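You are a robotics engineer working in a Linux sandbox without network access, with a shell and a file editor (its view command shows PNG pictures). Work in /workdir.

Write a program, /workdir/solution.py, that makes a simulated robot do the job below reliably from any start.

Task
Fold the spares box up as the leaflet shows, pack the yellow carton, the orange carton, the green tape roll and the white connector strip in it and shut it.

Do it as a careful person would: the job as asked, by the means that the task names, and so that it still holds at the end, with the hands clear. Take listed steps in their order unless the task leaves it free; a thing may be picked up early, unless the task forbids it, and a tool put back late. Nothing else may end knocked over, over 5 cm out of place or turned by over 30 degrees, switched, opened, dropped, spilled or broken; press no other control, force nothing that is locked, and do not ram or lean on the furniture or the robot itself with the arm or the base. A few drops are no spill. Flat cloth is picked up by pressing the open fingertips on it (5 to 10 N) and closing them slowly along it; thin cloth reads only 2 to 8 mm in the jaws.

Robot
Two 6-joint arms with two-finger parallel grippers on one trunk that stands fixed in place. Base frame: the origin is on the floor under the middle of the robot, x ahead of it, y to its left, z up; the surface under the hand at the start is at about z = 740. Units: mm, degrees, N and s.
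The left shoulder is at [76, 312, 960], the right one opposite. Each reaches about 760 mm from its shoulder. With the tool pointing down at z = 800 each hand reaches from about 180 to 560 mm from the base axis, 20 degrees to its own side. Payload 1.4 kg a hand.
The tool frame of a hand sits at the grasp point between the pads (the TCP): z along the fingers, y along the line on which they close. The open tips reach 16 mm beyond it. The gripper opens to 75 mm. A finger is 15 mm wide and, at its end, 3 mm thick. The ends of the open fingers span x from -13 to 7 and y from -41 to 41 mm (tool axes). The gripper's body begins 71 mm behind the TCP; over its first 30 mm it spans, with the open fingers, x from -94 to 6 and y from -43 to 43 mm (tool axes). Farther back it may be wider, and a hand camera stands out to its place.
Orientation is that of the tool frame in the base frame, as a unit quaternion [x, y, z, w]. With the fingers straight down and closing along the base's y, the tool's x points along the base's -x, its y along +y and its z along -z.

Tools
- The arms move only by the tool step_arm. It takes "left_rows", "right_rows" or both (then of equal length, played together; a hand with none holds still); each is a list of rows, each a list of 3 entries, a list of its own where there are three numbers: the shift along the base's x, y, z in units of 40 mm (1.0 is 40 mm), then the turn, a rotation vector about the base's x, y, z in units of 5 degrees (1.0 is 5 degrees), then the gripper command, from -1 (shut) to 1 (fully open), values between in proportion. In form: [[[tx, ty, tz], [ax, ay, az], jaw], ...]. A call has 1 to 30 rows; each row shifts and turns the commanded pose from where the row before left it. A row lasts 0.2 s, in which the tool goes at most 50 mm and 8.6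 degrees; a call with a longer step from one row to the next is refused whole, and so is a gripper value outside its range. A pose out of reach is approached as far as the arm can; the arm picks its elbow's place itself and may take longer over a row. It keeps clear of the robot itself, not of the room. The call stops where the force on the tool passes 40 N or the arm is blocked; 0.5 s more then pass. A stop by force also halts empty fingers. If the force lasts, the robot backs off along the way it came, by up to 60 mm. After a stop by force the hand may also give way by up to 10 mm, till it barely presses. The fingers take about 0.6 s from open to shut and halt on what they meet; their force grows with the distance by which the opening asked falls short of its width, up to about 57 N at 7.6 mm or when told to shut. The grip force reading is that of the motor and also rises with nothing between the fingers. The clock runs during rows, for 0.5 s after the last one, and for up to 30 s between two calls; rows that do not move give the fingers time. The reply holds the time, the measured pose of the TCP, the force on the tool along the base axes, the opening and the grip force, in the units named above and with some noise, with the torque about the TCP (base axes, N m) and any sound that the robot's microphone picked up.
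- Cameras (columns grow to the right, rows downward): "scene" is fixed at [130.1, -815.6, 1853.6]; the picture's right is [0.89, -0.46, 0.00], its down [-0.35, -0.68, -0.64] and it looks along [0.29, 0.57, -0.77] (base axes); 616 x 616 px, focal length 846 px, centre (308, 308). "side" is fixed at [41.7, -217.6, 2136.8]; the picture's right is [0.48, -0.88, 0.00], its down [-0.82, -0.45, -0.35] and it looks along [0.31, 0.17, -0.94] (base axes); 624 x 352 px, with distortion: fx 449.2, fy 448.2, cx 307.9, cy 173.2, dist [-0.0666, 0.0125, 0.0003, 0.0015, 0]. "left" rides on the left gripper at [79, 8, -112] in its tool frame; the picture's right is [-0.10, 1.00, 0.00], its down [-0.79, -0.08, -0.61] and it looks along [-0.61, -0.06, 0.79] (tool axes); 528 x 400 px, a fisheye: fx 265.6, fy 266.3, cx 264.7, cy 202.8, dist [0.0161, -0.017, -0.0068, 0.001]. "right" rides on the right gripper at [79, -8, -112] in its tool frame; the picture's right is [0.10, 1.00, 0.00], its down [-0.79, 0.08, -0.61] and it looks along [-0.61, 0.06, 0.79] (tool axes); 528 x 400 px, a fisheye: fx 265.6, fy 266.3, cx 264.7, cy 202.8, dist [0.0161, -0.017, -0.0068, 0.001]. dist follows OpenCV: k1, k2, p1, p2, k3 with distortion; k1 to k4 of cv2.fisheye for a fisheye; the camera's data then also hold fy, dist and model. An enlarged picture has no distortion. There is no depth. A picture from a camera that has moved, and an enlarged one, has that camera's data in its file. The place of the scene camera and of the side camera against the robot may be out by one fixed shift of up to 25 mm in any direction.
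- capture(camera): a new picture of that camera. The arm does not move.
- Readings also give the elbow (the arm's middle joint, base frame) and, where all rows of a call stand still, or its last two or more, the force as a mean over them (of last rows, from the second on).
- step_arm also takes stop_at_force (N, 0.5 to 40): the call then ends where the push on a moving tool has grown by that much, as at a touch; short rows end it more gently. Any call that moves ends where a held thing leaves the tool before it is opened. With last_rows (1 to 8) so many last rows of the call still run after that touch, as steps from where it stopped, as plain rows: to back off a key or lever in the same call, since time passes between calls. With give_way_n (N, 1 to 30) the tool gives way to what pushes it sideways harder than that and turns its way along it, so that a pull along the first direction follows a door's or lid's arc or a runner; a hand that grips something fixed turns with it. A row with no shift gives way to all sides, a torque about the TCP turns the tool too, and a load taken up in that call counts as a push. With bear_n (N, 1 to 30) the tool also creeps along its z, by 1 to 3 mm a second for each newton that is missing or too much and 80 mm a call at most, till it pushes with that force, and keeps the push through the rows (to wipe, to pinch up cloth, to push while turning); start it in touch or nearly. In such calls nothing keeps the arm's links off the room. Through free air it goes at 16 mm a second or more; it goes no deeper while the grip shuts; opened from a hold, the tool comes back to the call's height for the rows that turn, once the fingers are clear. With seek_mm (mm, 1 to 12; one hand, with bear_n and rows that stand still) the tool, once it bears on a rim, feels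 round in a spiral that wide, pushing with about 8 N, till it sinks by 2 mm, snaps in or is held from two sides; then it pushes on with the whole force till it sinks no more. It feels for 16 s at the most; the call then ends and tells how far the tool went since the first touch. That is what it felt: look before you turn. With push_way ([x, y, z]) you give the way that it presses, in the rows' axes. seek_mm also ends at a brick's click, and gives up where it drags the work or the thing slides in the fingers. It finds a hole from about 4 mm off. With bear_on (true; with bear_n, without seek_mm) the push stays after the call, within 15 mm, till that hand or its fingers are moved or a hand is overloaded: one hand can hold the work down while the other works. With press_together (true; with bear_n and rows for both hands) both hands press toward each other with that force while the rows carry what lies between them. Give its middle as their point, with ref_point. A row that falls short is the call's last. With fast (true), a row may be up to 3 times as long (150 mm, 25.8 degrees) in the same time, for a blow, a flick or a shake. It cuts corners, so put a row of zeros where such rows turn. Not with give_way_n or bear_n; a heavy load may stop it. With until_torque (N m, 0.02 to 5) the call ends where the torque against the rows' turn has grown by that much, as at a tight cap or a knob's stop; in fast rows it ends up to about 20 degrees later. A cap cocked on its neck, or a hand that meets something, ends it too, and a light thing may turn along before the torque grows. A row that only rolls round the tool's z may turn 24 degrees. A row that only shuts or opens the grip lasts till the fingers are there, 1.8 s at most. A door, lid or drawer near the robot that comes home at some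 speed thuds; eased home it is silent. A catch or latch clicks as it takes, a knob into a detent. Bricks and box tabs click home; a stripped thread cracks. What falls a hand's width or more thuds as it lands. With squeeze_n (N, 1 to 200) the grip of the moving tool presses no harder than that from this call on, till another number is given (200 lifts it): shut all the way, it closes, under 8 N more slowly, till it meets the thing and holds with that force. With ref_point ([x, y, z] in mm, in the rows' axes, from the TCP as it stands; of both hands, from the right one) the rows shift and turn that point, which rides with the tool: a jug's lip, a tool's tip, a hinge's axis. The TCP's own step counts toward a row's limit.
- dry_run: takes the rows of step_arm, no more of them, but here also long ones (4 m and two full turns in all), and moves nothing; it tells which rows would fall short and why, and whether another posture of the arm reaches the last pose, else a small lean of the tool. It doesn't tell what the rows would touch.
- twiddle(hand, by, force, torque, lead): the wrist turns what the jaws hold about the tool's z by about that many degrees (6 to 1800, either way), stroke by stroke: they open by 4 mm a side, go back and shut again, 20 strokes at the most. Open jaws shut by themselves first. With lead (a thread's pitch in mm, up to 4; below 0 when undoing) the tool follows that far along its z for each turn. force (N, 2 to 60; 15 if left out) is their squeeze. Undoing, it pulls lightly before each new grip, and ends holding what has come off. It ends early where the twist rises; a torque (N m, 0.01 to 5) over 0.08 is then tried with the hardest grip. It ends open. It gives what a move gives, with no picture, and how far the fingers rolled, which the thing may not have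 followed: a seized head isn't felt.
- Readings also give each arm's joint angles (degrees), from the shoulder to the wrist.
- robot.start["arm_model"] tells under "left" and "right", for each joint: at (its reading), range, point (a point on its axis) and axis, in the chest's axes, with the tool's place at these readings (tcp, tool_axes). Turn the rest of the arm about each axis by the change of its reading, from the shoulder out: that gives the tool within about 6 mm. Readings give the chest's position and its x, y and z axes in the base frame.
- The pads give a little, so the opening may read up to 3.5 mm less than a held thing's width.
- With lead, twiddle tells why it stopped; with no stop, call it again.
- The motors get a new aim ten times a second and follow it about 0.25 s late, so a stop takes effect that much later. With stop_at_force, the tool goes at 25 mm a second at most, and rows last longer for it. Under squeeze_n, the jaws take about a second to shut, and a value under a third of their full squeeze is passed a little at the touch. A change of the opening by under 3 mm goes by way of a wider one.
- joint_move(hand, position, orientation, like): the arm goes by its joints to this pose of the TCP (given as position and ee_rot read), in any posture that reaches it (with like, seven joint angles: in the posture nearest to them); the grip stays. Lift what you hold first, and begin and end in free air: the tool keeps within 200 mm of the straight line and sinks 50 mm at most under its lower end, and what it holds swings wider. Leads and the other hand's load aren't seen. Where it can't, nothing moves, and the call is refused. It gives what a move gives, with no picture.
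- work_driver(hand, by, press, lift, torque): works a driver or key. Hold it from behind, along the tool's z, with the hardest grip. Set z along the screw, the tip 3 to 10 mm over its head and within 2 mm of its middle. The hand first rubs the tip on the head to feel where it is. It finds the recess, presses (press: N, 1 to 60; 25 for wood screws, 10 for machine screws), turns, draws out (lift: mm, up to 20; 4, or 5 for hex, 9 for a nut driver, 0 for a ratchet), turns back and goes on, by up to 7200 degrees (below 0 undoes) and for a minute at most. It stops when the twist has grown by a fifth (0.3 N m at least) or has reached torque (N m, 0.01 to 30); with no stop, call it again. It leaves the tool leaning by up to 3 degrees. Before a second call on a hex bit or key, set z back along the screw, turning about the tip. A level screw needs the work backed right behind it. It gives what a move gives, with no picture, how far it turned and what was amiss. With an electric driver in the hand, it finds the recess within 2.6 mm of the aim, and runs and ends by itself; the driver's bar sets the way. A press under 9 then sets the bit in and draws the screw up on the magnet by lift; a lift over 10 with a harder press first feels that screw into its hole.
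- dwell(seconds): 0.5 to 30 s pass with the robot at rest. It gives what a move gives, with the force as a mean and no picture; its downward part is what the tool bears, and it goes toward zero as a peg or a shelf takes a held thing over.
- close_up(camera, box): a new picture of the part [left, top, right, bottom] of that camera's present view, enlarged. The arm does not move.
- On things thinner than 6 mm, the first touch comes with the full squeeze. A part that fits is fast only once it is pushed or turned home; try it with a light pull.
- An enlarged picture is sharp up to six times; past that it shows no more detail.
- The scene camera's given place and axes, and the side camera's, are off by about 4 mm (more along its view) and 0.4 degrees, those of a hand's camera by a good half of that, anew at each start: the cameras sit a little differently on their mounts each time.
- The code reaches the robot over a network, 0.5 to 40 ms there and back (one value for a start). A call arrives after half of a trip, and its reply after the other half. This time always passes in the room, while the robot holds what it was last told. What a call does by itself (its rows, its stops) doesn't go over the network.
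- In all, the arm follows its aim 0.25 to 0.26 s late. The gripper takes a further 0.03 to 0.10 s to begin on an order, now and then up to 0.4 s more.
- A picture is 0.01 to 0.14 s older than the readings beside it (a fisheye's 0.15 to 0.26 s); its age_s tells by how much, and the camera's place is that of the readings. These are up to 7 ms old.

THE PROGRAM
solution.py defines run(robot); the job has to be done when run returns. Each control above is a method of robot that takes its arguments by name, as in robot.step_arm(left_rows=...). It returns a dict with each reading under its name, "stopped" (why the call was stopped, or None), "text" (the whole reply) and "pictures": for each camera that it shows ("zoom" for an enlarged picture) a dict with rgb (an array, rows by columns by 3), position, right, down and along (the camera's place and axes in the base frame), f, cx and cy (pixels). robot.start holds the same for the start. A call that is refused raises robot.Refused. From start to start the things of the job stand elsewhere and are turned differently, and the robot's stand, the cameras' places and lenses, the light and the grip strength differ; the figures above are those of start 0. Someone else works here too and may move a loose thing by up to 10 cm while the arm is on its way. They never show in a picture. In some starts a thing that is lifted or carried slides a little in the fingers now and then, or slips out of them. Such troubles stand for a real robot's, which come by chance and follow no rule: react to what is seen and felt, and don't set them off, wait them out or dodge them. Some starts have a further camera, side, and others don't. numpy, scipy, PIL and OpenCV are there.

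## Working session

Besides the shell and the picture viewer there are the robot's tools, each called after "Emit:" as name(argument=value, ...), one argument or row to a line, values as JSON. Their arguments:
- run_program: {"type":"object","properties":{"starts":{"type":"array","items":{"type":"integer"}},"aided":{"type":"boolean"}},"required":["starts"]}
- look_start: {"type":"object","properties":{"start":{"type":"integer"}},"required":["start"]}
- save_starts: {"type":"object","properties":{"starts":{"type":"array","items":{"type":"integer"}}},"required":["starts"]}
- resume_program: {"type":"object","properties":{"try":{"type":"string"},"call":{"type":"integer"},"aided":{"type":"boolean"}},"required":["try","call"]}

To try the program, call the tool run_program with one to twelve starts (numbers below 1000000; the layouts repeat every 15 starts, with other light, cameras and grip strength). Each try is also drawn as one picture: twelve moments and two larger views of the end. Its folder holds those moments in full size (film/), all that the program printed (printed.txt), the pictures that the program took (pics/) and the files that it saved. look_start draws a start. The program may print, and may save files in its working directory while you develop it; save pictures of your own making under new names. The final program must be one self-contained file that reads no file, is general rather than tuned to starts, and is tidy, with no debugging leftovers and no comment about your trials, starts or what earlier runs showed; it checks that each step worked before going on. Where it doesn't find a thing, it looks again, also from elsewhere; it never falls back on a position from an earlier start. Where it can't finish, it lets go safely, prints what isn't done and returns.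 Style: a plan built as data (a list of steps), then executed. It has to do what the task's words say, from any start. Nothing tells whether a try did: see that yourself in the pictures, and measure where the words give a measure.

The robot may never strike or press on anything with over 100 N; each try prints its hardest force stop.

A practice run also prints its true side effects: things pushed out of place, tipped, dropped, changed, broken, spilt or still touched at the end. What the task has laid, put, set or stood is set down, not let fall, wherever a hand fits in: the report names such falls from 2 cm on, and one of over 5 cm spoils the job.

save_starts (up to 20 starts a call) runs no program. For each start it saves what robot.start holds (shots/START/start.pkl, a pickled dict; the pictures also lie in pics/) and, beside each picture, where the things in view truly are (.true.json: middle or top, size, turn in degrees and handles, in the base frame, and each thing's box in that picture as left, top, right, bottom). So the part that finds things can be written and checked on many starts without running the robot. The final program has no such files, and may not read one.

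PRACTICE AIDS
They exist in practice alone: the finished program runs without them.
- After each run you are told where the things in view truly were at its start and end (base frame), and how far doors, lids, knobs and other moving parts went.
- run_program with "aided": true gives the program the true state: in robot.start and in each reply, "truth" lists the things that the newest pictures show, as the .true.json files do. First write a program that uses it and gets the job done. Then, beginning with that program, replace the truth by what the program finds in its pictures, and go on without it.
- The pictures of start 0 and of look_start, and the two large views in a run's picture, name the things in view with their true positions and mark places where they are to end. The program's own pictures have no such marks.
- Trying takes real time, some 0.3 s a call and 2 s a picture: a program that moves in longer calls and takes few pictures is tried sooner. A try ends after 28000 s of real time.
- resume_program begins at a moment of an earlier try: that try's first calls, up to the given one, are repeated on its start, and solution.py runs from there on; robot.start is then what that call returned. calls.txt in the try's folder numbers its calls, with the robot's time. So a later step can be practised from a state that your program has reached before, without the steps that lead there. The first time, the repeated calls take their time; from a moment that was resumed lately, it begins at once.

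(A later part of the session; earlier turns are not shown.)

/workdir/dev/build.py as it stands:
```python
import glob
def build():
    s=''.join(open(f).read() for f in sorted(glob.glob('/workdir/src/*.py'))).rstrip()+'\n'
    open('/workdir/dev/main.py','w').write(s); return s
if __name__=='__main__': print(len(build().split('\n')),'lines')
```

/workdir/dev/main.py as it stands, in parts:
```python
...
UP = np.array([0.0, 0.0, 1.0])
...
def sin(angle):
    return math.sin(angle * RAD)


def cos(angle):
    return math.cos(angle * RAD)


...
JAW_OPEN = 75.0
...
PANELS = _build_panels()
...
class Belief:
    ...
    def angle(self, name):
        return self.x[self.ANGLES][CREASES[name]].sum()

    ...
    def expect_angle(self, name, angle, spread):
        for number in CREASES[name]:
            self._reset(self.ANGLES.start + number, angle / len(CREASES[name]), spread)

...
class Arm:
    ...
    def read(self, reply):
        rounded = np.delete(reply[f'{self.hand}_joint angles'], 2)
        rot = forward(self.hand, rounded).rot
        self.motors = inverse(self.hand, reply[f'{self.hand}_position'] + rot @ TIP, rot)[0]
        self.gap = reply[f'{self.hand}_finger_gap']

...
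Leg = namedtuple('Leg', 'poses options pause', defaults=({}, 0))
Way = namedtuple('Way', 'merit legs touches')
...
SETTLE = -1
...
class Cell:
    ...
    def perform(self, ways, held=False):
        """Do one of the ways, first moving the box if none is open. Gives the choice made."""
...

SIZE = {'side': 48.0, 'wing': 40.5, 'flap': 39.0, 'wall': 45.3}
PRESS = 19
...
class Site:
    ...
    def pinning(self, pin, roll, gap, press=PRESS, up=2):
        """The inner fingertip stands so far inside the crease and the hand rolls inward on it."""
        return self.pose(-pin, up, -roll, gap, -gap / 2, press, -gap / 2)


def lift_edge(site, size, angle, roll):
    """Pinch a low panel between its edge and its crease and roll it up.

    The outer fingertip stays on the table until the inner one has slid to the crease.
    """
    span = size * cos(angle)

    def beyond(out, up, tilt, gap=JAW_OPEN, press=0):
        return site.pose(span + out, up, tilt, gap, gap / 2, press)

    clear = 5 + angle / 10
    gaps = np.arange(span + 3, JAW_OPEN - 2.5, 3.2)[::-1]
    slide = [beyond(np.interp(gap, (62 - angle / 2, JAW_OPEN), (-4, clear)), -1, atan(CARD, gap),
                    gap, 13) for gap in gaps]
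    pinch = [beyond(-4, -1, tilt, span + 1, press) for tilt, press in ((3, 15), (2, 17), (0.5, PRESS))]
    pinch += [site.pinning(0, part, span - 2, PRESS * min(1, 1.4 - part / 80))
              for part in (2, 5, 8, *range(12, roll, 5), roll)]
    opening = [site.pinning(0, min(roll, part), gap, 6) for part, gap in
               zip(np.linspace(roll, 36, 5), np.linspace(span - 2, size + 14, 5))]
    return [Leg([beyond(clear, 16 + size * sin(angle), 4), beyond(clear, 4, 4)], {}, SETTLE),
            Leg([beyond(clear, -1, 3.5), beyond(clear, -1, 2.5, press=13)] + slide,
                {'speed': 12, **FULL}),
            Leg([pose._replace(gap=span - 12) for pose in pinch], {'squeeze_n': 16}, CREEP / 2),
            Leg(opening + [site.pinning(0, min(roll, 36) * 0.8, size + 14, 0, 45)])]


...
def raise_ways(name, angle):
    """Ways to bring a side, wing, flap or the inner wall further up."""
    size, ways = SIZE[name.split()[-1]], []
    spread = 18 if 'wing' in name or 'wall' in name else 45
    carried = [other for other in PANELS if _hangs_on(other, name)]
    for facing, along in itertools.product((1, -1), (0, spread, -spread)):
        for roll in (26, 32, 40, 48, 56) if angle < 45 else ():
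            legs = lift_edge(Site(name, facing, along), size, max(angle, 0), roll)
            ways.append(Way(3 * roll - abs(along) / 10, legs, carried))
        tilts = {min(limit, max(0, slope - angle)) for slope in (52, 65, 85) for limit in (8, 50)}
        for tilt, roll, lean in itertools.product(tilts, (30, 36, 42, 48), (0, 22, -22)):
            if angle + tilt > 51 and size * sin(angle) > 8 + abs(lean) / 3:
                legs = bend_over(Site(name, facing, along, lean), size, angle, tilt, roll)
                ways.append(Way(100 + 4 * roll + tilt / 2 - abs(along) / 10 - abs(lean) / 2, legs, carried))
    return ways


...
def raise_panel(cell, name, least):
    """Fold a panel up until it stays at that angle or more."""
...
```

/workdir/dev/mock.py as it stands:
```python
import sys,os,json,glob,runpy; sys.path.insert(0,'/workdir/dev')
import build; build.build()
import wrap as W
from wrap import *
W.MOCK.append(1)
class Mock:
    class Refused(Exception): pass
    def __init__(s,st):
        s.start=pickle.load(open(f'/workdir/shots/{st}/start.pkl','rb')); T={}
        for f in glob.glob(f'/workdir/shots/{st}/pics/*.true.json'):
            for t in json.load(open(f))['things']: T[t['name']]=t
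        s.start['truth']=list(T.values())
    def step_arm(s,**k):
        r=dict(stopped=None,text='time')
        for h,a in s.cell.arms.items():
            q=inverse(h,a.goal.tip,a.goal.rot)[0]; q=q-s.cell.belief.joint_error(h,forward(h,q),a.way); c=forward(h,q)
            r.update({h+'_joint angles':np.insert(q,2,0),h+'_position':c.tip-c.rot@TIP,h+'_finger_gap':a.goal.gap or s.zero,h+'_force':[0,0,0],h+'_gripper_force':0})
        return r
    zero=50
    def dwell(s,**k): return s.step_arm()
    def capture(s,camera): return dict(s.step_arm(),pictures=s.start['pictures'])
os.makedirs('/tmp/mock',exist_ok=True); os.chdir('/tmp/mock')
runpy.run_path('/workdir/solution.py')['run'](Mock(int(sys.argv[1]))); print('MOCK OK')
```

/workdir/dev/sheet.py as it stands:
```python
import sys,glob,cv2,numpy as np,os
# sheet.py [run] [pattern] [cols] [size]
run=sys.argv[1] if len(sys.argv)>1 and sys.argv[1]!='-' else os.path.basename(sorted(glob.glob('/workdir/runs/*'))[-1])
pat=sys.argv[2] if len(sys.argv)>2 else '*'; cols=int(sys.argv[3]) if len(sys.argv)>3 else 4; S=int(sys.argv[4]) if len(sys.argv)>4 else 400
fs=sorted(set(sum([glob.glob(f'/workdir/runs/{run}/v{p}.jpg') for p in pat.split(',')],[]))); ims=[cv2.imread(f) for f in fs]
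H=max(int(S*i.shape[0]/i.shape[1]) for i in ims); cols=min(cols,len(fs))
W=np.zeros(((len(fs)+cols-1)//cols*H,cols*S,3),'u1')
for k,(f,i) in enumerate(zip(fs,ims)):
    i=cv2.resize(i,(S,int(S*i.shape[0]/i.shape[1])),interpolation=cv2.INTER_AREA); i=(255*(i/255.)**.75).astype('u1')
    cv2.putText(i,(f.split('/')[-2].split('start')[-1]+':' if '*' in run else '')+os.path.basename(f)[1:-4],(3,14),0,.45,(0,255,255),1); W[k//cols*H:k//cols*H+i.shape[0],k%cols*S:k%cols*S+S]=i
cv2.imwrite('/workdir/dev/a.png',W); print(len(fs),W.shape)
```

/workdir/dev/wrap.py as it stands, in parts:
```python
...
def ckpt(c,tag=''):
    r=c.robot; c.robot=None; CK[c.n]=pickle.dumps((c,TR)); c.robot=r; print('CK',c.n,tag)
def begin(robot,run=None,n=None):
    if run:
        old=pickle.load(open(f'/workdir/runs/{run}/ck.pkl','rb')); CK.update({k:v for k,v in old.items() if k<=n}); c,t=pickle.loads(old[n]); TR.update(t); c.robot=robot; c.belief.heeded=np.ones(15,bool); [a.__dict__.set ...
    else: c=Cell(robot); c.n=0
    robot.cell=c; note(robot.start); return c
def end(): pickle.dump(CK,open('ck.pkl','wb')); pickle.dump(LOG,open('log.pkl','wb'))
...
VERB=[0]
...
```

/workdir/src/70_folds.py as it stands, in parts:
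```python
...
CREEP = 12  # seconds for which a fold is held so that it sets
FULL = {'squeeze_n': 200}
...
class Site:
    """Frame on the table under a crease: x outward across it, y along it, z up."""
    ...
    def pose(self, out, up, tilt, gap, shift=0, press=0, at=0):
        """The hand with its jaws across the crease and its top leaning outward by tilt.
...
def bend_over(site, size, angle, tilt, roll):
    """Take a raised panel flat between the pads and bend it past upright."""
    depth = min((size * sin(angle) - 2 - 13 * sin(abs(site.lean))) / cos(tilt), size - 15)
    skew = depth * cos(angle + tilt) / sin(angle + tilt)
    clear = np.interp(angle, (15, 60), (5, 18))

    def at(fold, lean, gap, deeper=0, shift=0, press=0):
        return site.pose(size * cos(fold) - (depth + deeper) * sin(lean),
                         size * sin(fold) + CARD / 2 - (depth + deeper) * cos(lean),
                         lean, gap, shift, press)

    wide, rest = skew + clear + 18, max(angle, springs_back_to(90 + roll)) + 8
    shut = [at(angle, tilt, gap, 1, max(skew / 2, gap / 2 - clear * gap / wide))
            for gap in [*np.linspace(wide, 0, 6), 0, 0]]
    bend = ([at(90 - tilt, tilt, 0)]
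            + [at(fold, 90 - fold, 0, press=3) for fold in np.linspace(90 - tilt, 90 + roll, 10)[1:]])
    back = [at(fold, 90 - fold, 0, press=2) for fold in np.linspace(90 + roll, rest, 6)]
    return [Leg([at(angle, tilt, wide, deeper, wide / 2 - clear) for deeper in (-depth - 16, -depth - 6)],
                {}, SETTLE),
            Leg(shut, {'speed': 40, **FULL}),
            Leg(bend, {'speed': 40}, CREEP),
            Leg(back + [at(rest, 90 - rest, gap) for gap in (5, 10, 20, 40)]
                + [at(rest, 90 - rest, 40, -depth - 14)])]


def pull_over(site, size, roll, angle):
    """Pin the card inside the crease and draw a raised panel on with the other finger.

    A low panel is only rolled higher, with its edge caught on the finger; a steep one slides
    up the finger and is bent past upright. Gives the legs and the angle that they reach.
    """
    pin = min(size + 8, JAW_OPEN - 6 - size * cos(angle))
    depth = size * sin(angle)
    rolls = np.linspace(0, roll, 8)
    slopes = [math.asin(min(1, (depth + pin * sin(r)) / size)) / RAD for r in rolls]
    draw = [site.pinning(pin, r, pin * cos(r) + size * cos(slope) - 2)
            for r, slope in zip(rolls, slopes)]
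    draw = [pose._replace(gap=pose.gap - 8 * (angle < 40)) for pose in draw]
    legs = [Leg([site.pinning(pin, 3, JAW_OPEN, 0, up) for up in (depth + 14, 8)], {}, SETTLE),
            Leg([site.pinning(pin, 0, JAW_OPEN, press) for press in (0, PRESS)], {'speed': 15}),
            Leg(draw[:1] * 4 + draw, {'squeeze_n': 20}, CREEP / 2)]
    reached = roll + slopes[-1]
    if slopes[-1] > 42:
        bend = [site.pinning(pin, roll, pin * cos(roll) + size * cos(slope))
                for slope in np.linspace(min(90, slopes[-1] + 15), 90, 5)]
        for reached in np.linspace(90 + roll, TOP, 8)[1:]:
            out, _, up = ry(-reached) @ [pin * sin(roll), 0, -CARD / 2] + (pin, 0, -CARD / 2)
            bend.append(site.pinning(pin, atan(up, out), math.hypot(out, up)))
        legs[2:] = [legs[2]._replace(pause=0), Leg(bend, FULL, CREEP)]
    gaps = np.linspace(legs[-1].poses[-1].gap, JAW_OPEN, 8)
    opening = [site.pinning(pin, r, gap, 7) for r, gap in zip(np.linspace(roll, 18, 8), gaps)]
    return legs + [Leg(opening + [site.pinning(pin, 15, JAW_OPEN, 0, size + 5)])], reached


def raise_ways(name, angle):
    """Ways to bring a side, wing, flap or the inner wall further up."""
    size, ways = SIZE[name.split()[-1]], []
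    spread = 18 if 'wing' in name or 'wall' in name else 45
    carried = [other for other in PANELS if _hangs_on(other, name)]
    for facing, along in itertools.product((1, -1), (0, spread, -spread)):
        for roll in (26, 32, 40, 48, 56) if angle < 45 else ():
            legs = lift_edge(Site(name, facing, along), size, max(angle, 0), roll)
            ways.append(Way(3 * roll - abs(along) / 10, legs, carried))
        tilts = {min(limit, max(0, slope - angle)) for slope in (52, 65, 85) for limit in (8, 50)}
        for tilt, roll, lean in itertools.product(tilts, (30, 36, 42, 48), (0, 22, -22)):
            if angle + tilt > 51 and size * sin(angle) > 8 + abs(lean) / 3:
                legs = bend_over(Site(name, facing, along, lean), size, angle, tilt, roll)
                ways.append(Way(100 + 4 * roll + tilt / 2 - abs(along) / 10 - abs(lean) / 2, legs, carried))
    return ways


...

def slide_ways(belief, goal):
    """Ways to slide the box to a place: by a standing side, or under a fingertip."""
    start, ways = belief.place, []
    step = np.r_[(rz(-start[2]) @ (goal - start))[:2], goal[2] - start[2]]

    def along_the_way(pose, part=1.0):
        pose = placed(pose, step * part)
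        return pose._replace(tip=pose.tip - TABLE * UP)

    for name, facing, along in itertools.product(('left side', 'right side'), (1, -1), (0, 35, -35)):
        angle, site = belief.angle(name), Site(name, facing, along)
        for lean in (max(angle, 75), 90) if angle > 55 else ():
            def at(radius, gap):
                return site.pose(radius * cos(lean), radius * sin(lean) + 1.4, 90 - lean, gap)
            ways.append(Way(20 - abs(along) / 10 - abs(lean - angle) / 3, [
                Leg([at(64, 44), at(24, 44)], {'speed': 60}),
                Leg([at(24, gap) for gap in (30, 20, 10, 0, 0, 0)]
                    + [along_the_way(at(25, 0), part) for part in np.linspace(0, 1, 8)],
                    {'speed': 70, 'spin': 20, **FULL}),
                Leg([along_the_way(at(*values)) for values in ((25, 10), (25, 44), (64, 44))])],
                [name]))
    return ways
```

View /workdir/dev/a.png

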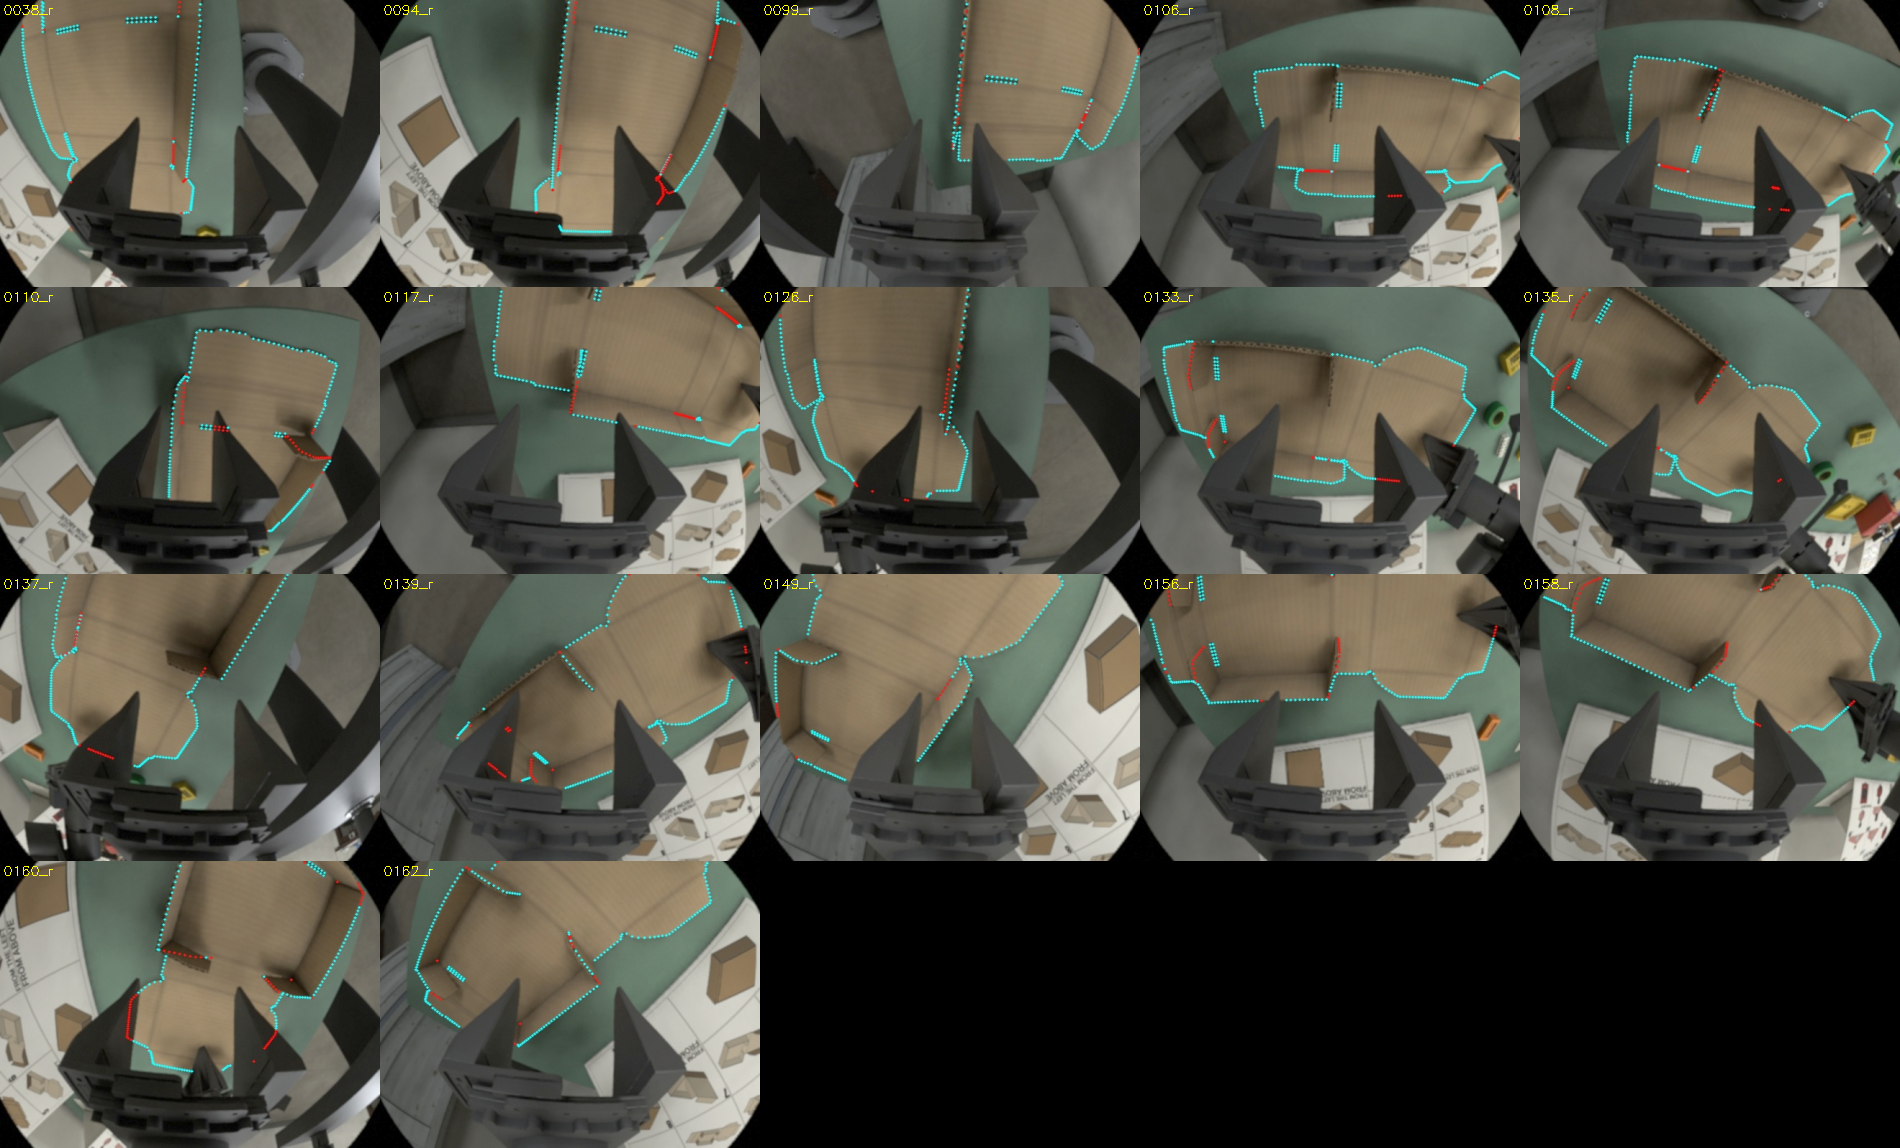

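```bash
cd /workdir && python3 - <<'E'
p='src/70_folds.py'; s=open(p).read()
a=s.index('def pull_over'); b=s.index('def raise_ways'); s=s[:a]+s[b:]
s=s.replace("0, press=3) for fold","0, press=5) for fold")
s=s.replace("        for tilt, roll, lean in itertools.product(tilts, (30, 36, 42, 48), (0, 22, -22)):","        rolls = (48, 54, 60) if name == 'inner wall' else (30, 36, 42, 48)\n        for tilt, roll, lean in itertools.product(tilts, rolls, (0, 22, -22)):")
s=s.replace('def slide_ways','''def front_wall_ways():
    """Ways to push the front wall up with one finger and roll the inner wall in with the other."""
    ways = []
    for facing, tilt in itertools.product((1, -1), (38, 46)):
        site = Site('front wall', facing)

        def at(out, up, lean, gap=JAW_OPEN, push=0):
            return site.pose(out, up, lean, gap, gap / 2)._replace(force=-push * site.axes[:, 0])

        lift = [at(radius * cos(fold) + 1.4 * sin(fold), radius * sin(fold), tilt, push=1 + fold / 20)
                for fold, radius in ((0, 48), (3, 40), (15, 38), (30, 38), (45, 38), (60, 38),
                                     (75, 39), (90, 40))]
        roll = [at(1.4, up, tilt * part, gap, push) for up, part, gap, push in (
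            (40, 1, 65, 6), (40, 1, 55, 6), (40, 1, 45, 6), (39, 0.7, 41, 6), (36, 0.35, 37, 5),
            (30, 0, 33, 4), (22, 0, 29, 3), (15, 0, 21, 2), (13, 0, 14, 1))]
        home = at(1.4, 13, 0, 10)
        return_ = [home._replace(gap=gap) for gap in (20, 36)]
        ways.append(Way(tilt, [
            Leg([at(66, 72, tilt), at(66, 6, tilt)], {'speed': 60}, SETTLE),
            Leg([at(64, 0, tilt)] + lift, {'speed': 25, **FULL}),
            Leg(roll[:3], {'speed': 25, 'spin': 20}),
            Leg(roll[3:6], {'speed': 25, 'spin': 20}),
            Leg(roll[6:], {'speed': 25, 'spin': 20}),
            Leg([home._replace(gap=0)] * 3, {}, CREEP),
            Leg(return_ + [home._replace(gap=36, tip=home.tip + 60 * UP)])],
            ['front wall', 'wall top', 'inner wall', 'left front ear', 'right front ear']))
    return ways


def slide_ways''')
open(p,'w').write(s)
E
cat > solution.py <<'E'
import sys
sys.path.insert(0,'/workdir/dev')
from wrap import *
def run(robot):
  c=begin(robot,'051_start14',162); B=c.belief
  try:
    raise_panel(c,'inner wall',72); ckpt(c); VERB[0]=130
    c.perform(front_wall_ways(),True); print(c.clicks, [(n,TR[n]['now']) for n in PANELS if n in TR])
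    B.expect_angle('front wall',90,3); B.expect_angle('inner wall',180,3); ckpt(c)
  finally: end()
E
time python3 dev/mock.py 14 | tail -30
```

```text
177   r g48 | g33 | g59
179 seen 456,-269,-13 /443,-263,-14 t0 iw=12/? [181. 198.]
190   r g47 | g32 | g59
192 seen 456,-269,-13 /443,-263,-14 t0 iw=43/? [181. 198.]
199   r g50 | g50 | g40
201 seen 456,-269,-13 /443,-263,-14 t0 iw=80/? [181. 198.]
CK 201 
214   r g75(0,0,0) fw-0 lfe-0 | g45(0,0,0) fw-0 lfe-0 | g33(0,0,0) fw-0 lfe-0 | g14(0,0,0) fw-0 lfe-0 | g50(0,0,0) fw-0 lfe-0 | g36(0,0,0) fw-0 lfe-0
0 [('front wall', -0.0), ('wall top', 0.0), ('inner wall', -0.0), ('back wall', -0.0), ('lid', 1.0), ('lid flap', 0.5), ('right side', 79.9), ('right front ear', 82.9), ('right back ear', 79.6), ('right lid wing', 0.4), ('left side', 0.0), ('left front ear', -0.0), ('left back ear', 0.0), ('left lid wing', 0.2)]
CK 214 
MOCK OK
real	0m1.507s
user	0m1.265s
sys	0m0.197s
```

Emit:
resume_program(
  try="051_start14",
  call=162,
  aided=true,
)

```text
start 14: the program ran to its end; ended at 636 s after 85 calls; force stops 1, the hardest at 40 N; side effects: sb box lid is still touched; picture: runs/052_start14/film.png
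truly, at the start (base frame, mm): spares box middle [443.0, -263.0, 741.0], turned -14.0 degrees; yellow carton middle [357.0, 113.0, 749.0], turned 131.0 degrees; spares box inside top [443.0, -261.0, 743.0], turned -14.0 degrees; orange carton middle [723.0, 91.0, 749.0], turned -16.0 degrees; green tape roll middle [465.0, 114.0, 749.0], turned 155.0 degrees; white connector strip middle [542.0, 188.0, 748.0], turned -163.0 degrees; brass thumb nut middle [355.0, 515.0, 747.0], turned -90.0 degrees; spares box left side middle [335.0, -236.0, 741.0], turned to 0.0 degrees (shut 90.0, open 0.0); rusty burr middle [355.0, 425.0, 755.0], turned -90.0 degrees; ring burr middle [355.0, 590.0, 752.0], turned -90.0 degrees; coffee grinder middle [495.0, 515.0, 808.0], turned -90.0 degrees; spares box left back ear middle [361.0, -134.0, 741.0], turned to 0.0 degrees (shut 90.0, open 0.0); spares box back wall middle [468.0, -160.0, 741.0], turned to -0.0 degrees (shut 90.0, open 0.0); spares box left front ear middle [309.0, -341.0, 741.0], turned to -0.0 degrees (shut 90.0, open 0.0); spares box front wall middle [417.0, -366.0, 741.0], turned to -0.0 degrees (shut 90.0, open 0.0); new burr middle [400.0, 355.0, 755.0], turned -90.0 degrees
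truly, at the end (base frame, mm): spares box middle [487.0, -261.0, 742.0], turned -13.0 degrees; yellow carton middle [357.0, 113.0, 749.0], turned 131.0 degrees; spares box inside top [488.0, -259.0, 743.0], turned -13.0 degrees; orange carton middle [723.0, 91.0, 749.0], turned -16.0 degrees; green tape roll middle [465.0, 114.0, 749.0], turned 155.0 degrees; white connector strip middle [542.0, 188.0, 748.0], turned -163.0 degrees; spares box lid middle [534.0, -60.0, 741.0], turned to 0.1 degrees (shut 90.0, open 0.0); spares box inner wall middle [456.0, -394.0, 767.0], turned to 86.5 degrees (shut 90.0, open 0.0); spares box back wall middle [511.0, -158.0, 741.0], turned to -0.1 degrees (shut 90.0, open 0.0); spares box left front ear middle [407.0, -327.0, 771.0], turned to 82.4 degrees (shut 90.0, open 0.0); spares box front wall middle [463.0, -364.0, 742.0], turned to 2.0 degrees (shut 90.0, open 0.0); spares box wall top middle [457.0, -391.0, 743.0], turned to 1.4 degrees (shut 90.0, open 0.0); spares box right front ear middle [529.0, -355.0, 770.0], turned to 82.8 degrees (shut 90.0, open 0.0); spares box left lid wing middle [437.0, -34.0, 742.0], turned to 0.7 degrees (shut 90.0, open 0.0); spares box right lid wing middle [632.0, -80.0, 742.0], turned to 0.5 degrees (shut 90.0, open 0.0); spares box lid flap middle [556.0, 33.0, 742.0], turned to 0.6 degrees (shut 90.0, open 0.0)
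truly, parts that move: spares box left side turns from 90 (shut) to 0 (open) degrees: 0 at the start, 0 to 130.4 on the way, 77.2 at the end; spares box left back ear turns from 90 (shut) to 0 (open) degrees: 0 at the start, 0 to 140.3 on the way, 82.6 at the end; spares box back wall turns from 90 (shut) to 0 (open) degrees: -0 at the start, -3.5 to 6 on the way, -0.1 at the end; spares box left front ear turns from 90 (shut) to 0 (open) degrees: -0 at the start, -0.5 to 140.4 on the way, 82.4 at the end; spares box front wall turns from 90 (shut) to 0 (open) degrees: -0 at the start, -0.2 to 13.4 on the way, 2 at the end; spares box wall top turns from 90 (shut) to 0 (open) degrees: -0 at the start, -1.7 to 8.9 on the way, 1.4 at the end; spares box inner wall turns from 90 (shut) to 0 (open) degrees: 0 at the start, -0.2 to 145.1 on the way, 86.5 at the end; spares box left lid wing turns from 90 (shut) to 0 (open) degrees: 0 at the start, 0 to 0.7 on the way, 0.7 at the end
179   r g49 iw-0 | g32 iw6 | g59 iw6
181 seen 470,-268,-14 /468,-266,-14 t0 iw=4/6 [147. 186.]
195   r g49 iw6 | g35 iw44 | g59 iw20
197 seen 476,-269,-15 /474,-267,-14 t0 iw=20/20 [142. 185.]
211   r g46 iw21 | g34 iw64 | g60 iw31
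213 seen 477,-268,-15 /475,-266,-14 t0 iw=29/31 [148. 206.]
222   r g2 iw38 | g2 iw145 | g40 iw87
224 seen 476,-278,-15 /474,-276,-14 t0 iw=83/87 [140. 220.]
CK 224 
247   r g75(9,-34,-15) fw8 wt1 iw86 lfe82 rfe83 | g45(13,-26,-12) fw11 wt1 iw86 lfe82 rfe83 | g35(15,-28,1) fw13 wt2 iw87 lfe82 rfe83 | g15(12,-29,1) fw13 wt5 iw89 lfe82 rfe83 | g2(10,-33,-2) fw11 wt8 iw80 lfe82 rfe83 | g36(1,-14,-4) fw2 wt1 iw86 lfe82 rfe83
0 [('front wall', 2.0), ('wall top', 1.4), ('inner wall', 86.5), ('back wall', -0.1), ('lid', 0.1), ('lid flap', 0.6), ('right side', 80.2), ('right front ear', 82.8), ('right back ear', 78.8), ('right lid wing', 0.5), ('left side', 77.2), ('left front ear', 82.4), ('left back ear', 82.6), ('left lid wing', 0.7)]
CK 247
```

```bash
cd /workdir && python3 dev/sheet.py - '02[2-4]*' 4 450
```

```text
9 (1350, 1800, 3)
```

View /workdir/dev/a.png

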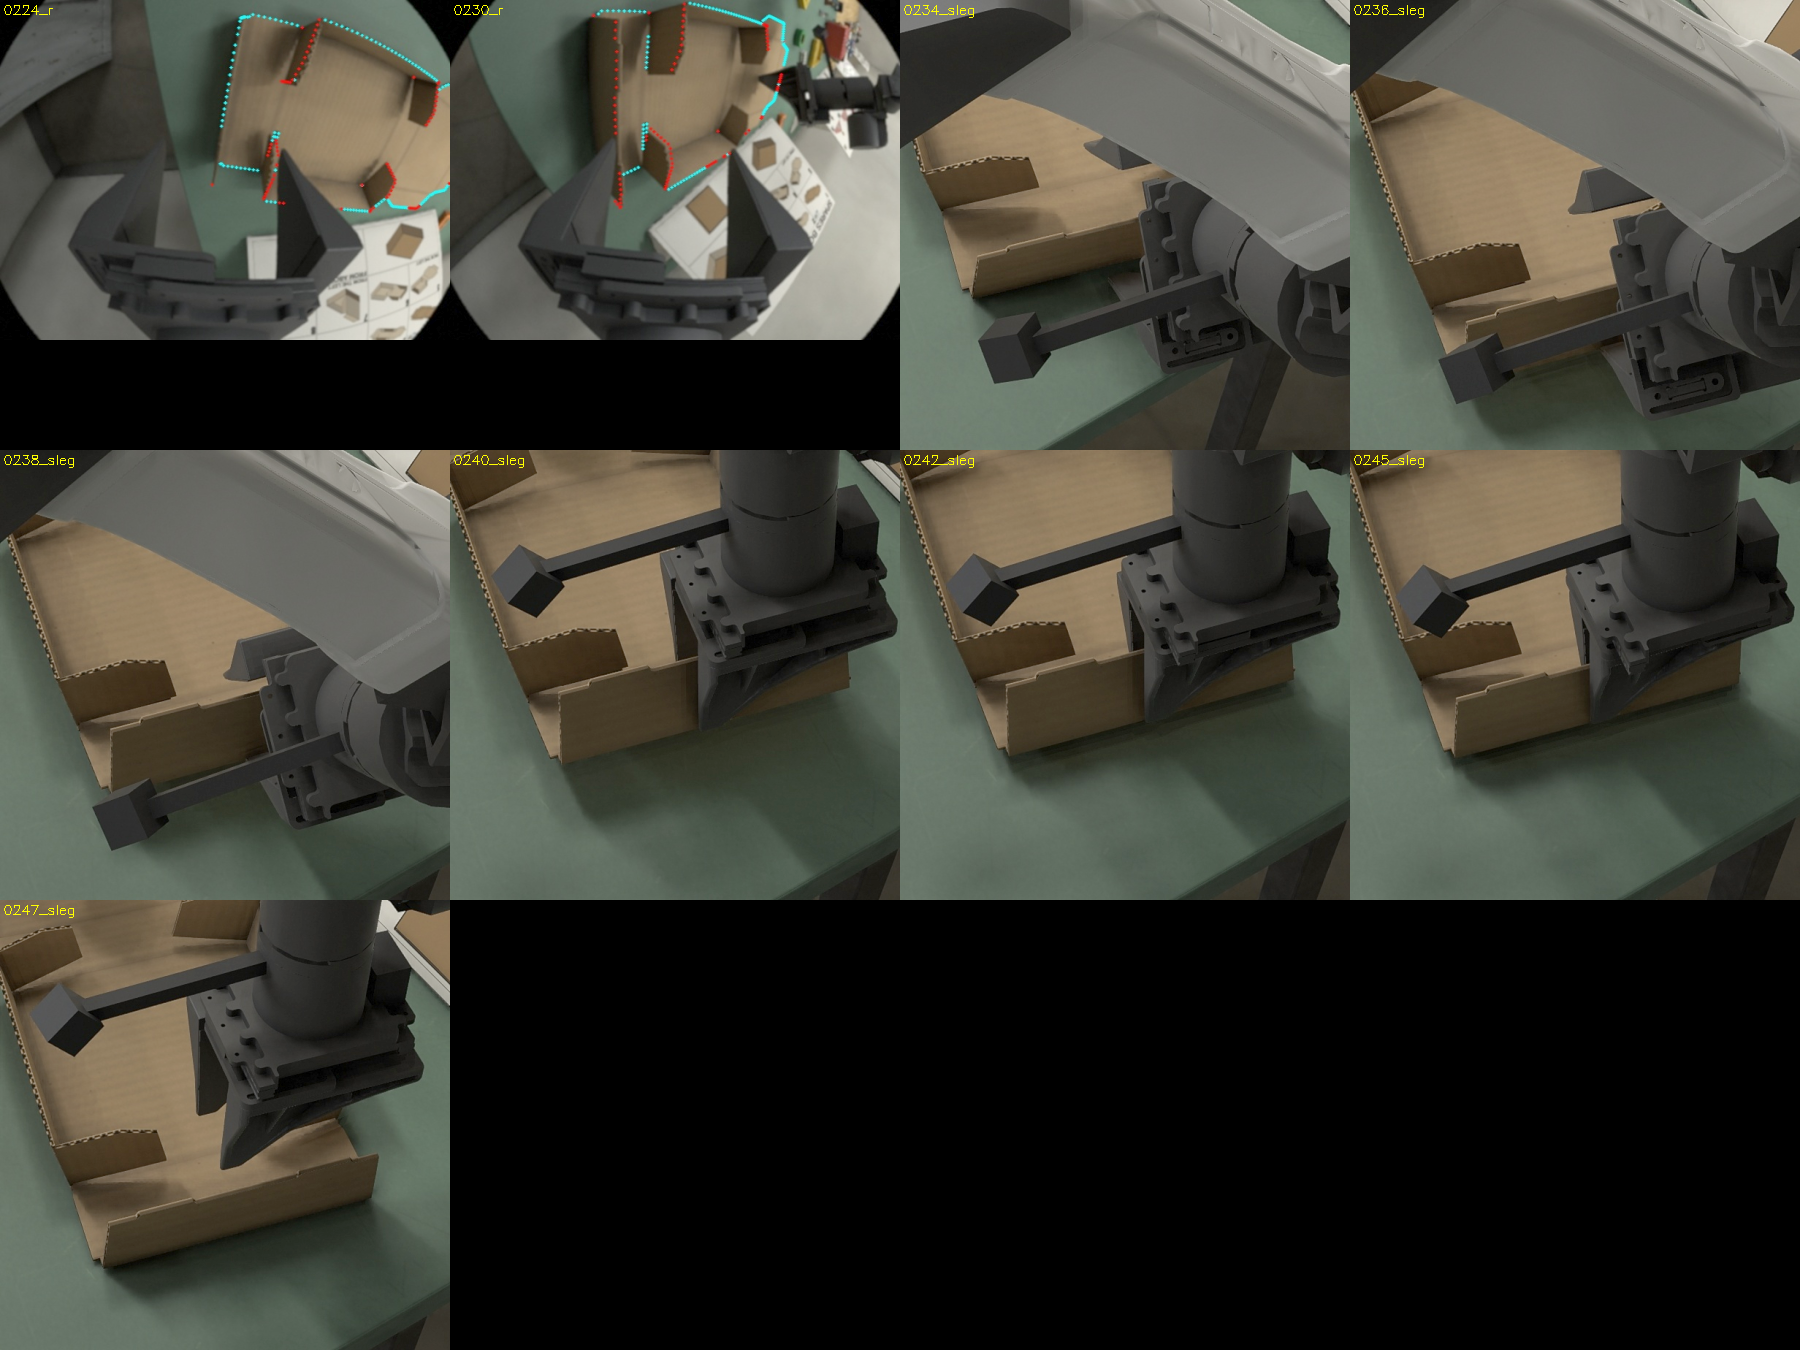

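```bash
cd /workdir && cat dev/top.py | cut -c1-220; python3 dev/top.py; python3 -c "
import cv2; print(cv2.imread('dev/a.png').shape)"
```

```text
import sys,json,glob
sys.path.insert(0,'/workdir/dev')
from vis import *
def truth(s):
    T={}
    for f in glob.glob(f'/workdir/shots/{s}/pics/*.true.json'):
        for t in json.load(open(f))['things']: T[t['name']]=t
    return T
if __name__=='__main__':
  ims=[]
  for s in range(15):
    st=pickle.load(open(f'/workdir/shots/{s}/start.pkl','rb')); b=truth(s)['spares box']
    p=tobox(st['pictures']['side'],b['centre'],b['yaw']); c,x,n,m,r=fit_flat(p,np.zeros(3),ranges=(12,7,4,3,2),sig=(20,.3))
    S=.3; y,X=np.meshgrid(np.arange(550,-750,-1/S),np.arange(1000,150,-1/S))
    P=(np.stack([X,y,X*0+740],-1)-[*b['centre'][:2],740])@rz(b['yaw'])
    u=project(c,P).astype('f4'); im=cv2.remap(p['rgb'],u[...,0],u[...,1],cv2.INTER_LINEAR); im=(255*(im/255)**.7).astype('u1')
    for gx in range(200,1000,100): cv2.line(im,(0,int((1000-gx)*S)),(8,int((1000-gx)*S)),(255,255,0))
    for gx in range(200,1000,100):
        for gy in range(-700,501,100): cv2.circle(im,(int((550-gy)*S),int((1000-gx)*S)),1 if gy else 2,(255,255,0) if gx!=400 else (255,0,0),-1)
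    cv2.putText(im,str(s),(10,20),0,.6,(255,255,255),2); ims.append(im)
  cv2.imwrite('/workdir/dev/a.png',np.vstack([np.hstack(ims[i:i+3]) for i in range(0,15,3)])[...,::-1])
(1275, 1170, 3)
```

View /workdir/dev/a.png

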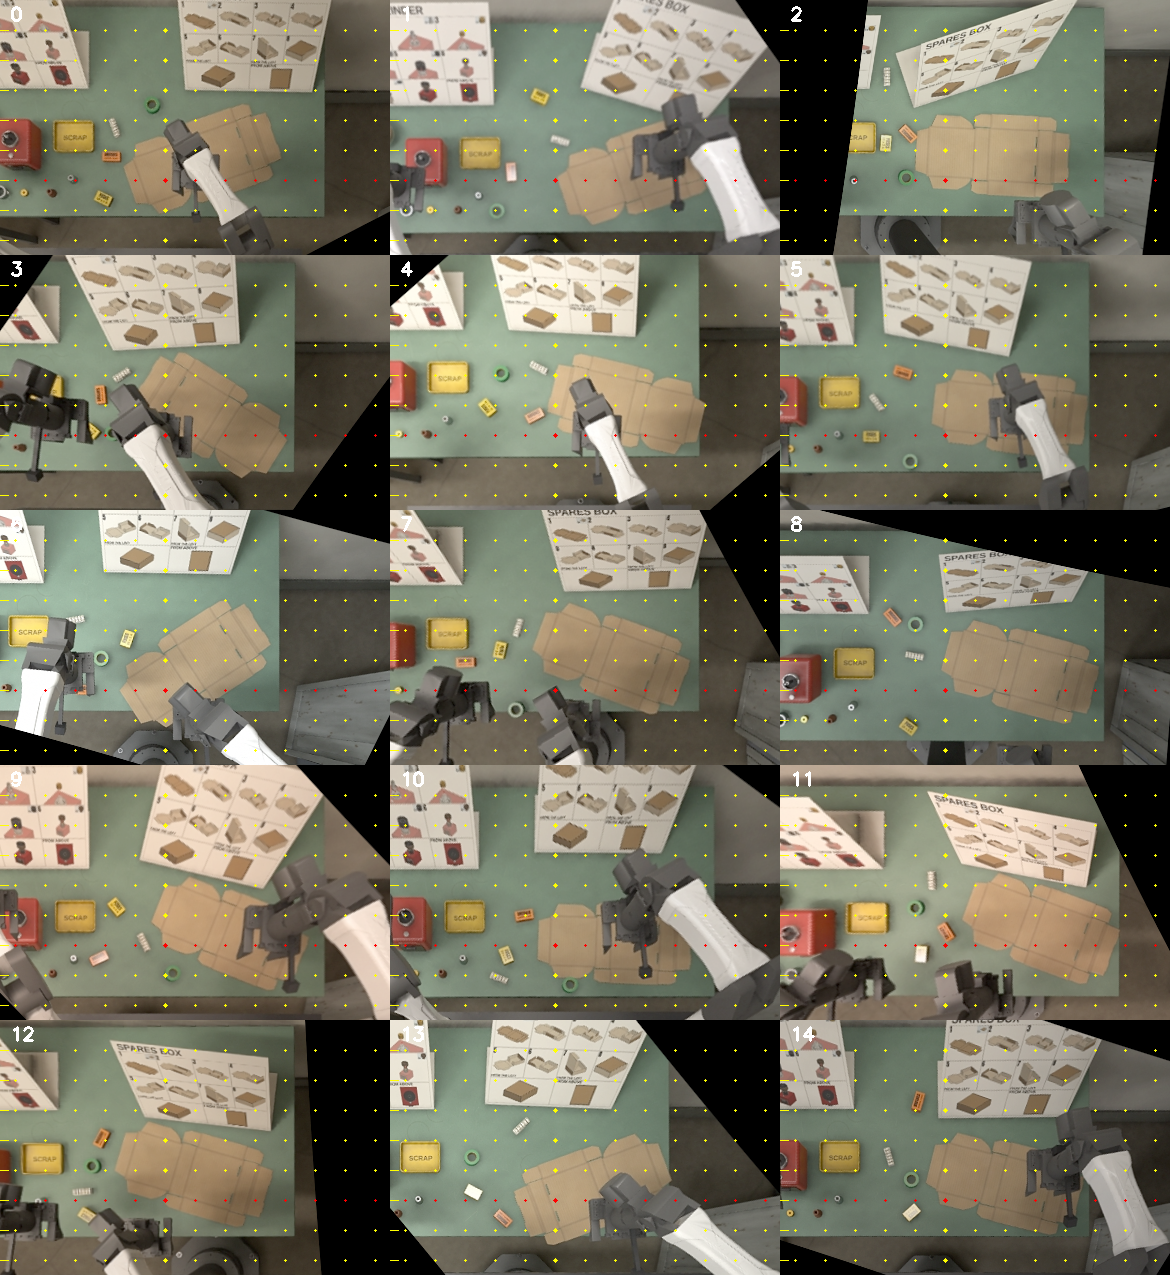

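```bash
cd /workdir && python3 - <<'E'
p='src/70_folds.py'; s=open(p).read()
s=s.replace("SIZE = {'side': 48.0, 'wing': 40.5, 'flap': 39.0, 'wall': 45.3}","SIZE = {'left side': 48, 'right side': 48, 'left lid wing': 40.5, 'right lid wing': 40.5,\n        'lid flap': 39, 'inner wall': 45.3, 'wall top': 52.3, 'front wall': 57}")
s=s.replace("SIZE[name.split()[-1]]","SIZE[name]")
s=s.replace("[site.pinning(0, min(roll, 36) * 0.8, size + 14, 0, 45)]","[site.pinning(22, min(roll, 36) * 0.8, size + 14, 0, 45)]")
s=s.replace("Leg(opening + [site.pinning(22,","Leg(opening + [site.pinning(1, min(roll, 36), size + 14, 0, 8), site.pinning(22,")
s=s.replace("    spread = 18 if 'wing' in name or 'wall' in name else 45\n","    spread = 18 if 'wing' in name or 'wall' in name else 45\n")
s=s.replace("    for facing, along in itertools.product((1, -1), (0, spread, -spread)):\n","    for facing, along in itertools.product((1, -1), (0, spread, -spread)):\n        if name == 'front wall':\n            along = 8 * facing\n")
s=s.replace("            if angle + tilt > 51 and","            if name != 'front wall' and angle + tilt > 51 and")
a=s.index('def front_wall_ways'); b=s.index("        roll = [at(1.4")
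s=s[:a]+'''def front_wall_ways(angle):
    """Ways to push the front wall up with one finger and roll the inner wall in with the other."""
    ways = []
    for facing, tilt in itertools.product((1, -1), (46, 54)):
        site = Site('front wall', facing)

        def at(out, up, lean, gap=JAW_OPEN, push=0):
            return site.pose(out, up, lean, gap, gap / 2)._replace(force=-push * site.axes[:, 0] * .6)

        lift = [at(42 * cos(fold) + 1.4 * sin(fold), 40 * sin(fold), tilt, push=push)
                for fold, push in zip(np.linspace(angle, 90, 5), np.linspace(2, 6, 5))]
'''+s[b:]
s=s.replace("Leg([at(66, 72, tilt), at(66, 6, tilt)], {'speed': 60}, SETTLE),\n            Leg([at(64, 0, tilt)] + lift,","Leg([at(60, 72, tilt), at(60, 40 * sin(angle), tilt)], {'speed': 60}, SETTLE),\n            Leg(lift,")
open(p,'w').write(s)
E
python3 - <<'E'
import sys; sys.path.insert(0,'/workdir/dev')
import build; build.build()
from main import *
S=Site('front wall',1,8); p=S.pose(0,0,0,75); print(p.tip,p.rot[:,0])
E
cat > solution.py <<'E'
import sys
sys.path.insert(0,'/workdir/dev')
from wrap import *
def run(robot):
  c=begin(robot,'052_start14',224); B=c.belief
  try:
    print(B.angles)
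    raise_panel(c,'front wall',45); ckpt(c); VERB[0]=130
    c.perform(front_wall_ways(min(55,B.angle('front wall'))),True); print(c.clicks)
    B.expect_angle('front wall',90,3); B.expect_angle('inner wall',180,3); ckpt(c)
  finally: end()
E
time python3 dev/mock.py 14 | tail -30
```

```text
[  8.  -81.5   0. ] [1.0000000e+00 1.2246468e-16 0.0000000e+00]
[ 0.   0.2 41.3 41.2 -0.1  0.1  0.1 78.6 89.2 79.7 -0.1 76.3 79.3 84.3 -0. ]
235   r g60 fw-0 | g45 fw-0 | g71 fw-0
237 seen 476,-278,-15 /443,-263,-14 t0 fw=12/0 [140. 220.]
248   r g59 fw-0 | g44 fw-0 | g71 fw-0
250 seen 476,-278,-15 /443,-263,-14 t0 fw=43/0 [140. 220.]Traceback (most recent call last):
  File "/workdir/dev/mock.py", line 23, in <module>
    runpy.run_path('/workdir/solution.py')['run'](Mock(int(sys.argv[1]))); print('MOCK OK')
    ~~~~~~~~~~~~~~~~~~~~~~~~~~~~~~~~~~~~~~~~~~~~~^^^^^^^^^^^^^^^^^^^^^^^^
  File "/workdir/solution.py", line 8, in run
    raise_panel(c,'front wall',45); ckpt(c); VERB[0]=130
    ~~~~~~~~~~~^^^^^^^^^^^^^^^^^^^
  File "/workdir/dev/main.py", line 1178, in raise_panel
    hand = cell.perform(raise_ways(name, angle)).hand
           ~~~~~~~~~~~~^^^^^^^^^^^^^^^^^^^^^^^^^
  File "/workdir/dev/main.py", line 953, in perform
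    self._make_room(ways, held)
    ~~~~~~~~~~~~~~~^^^^^^^^^^^^
  File "/workdir/dev/main.py", line 974, in _make_room
    raise Failed('there is no place for the box from which the step can be done')
main.Failed: there is no place for the box from which the step can be done

real	0m2.450s
user	0m2.412s
sys	0m0.132s
```

```bash
cd /workdir && python3 - <<'E'
p='src/70_folds.py'; s=open(p).read()
s=s.replace("along = 8 * facing","along, carried = 18 * facing, carried + ['left front ear', 'right front ear']")
open(p,'w').write(s)
E
sed -i "s/'front wall',45/'front wall',42/" solution.py; python3 dev/mock.py 14 | tail -4
```

```text
264   r g75(0,0,0) fw-0 lfe-0 | g45(0,0,0) fw-0 lfe-0 | g33(0,0,0) fw-0 lfe-0 | g14(0,0,0) fw-0 lfe-0 | g50(0,0,0) fw-0 lfe-0 | g36(0,0,0) fw-0 lfe-0
0
CK 264 
MOCK OK
```

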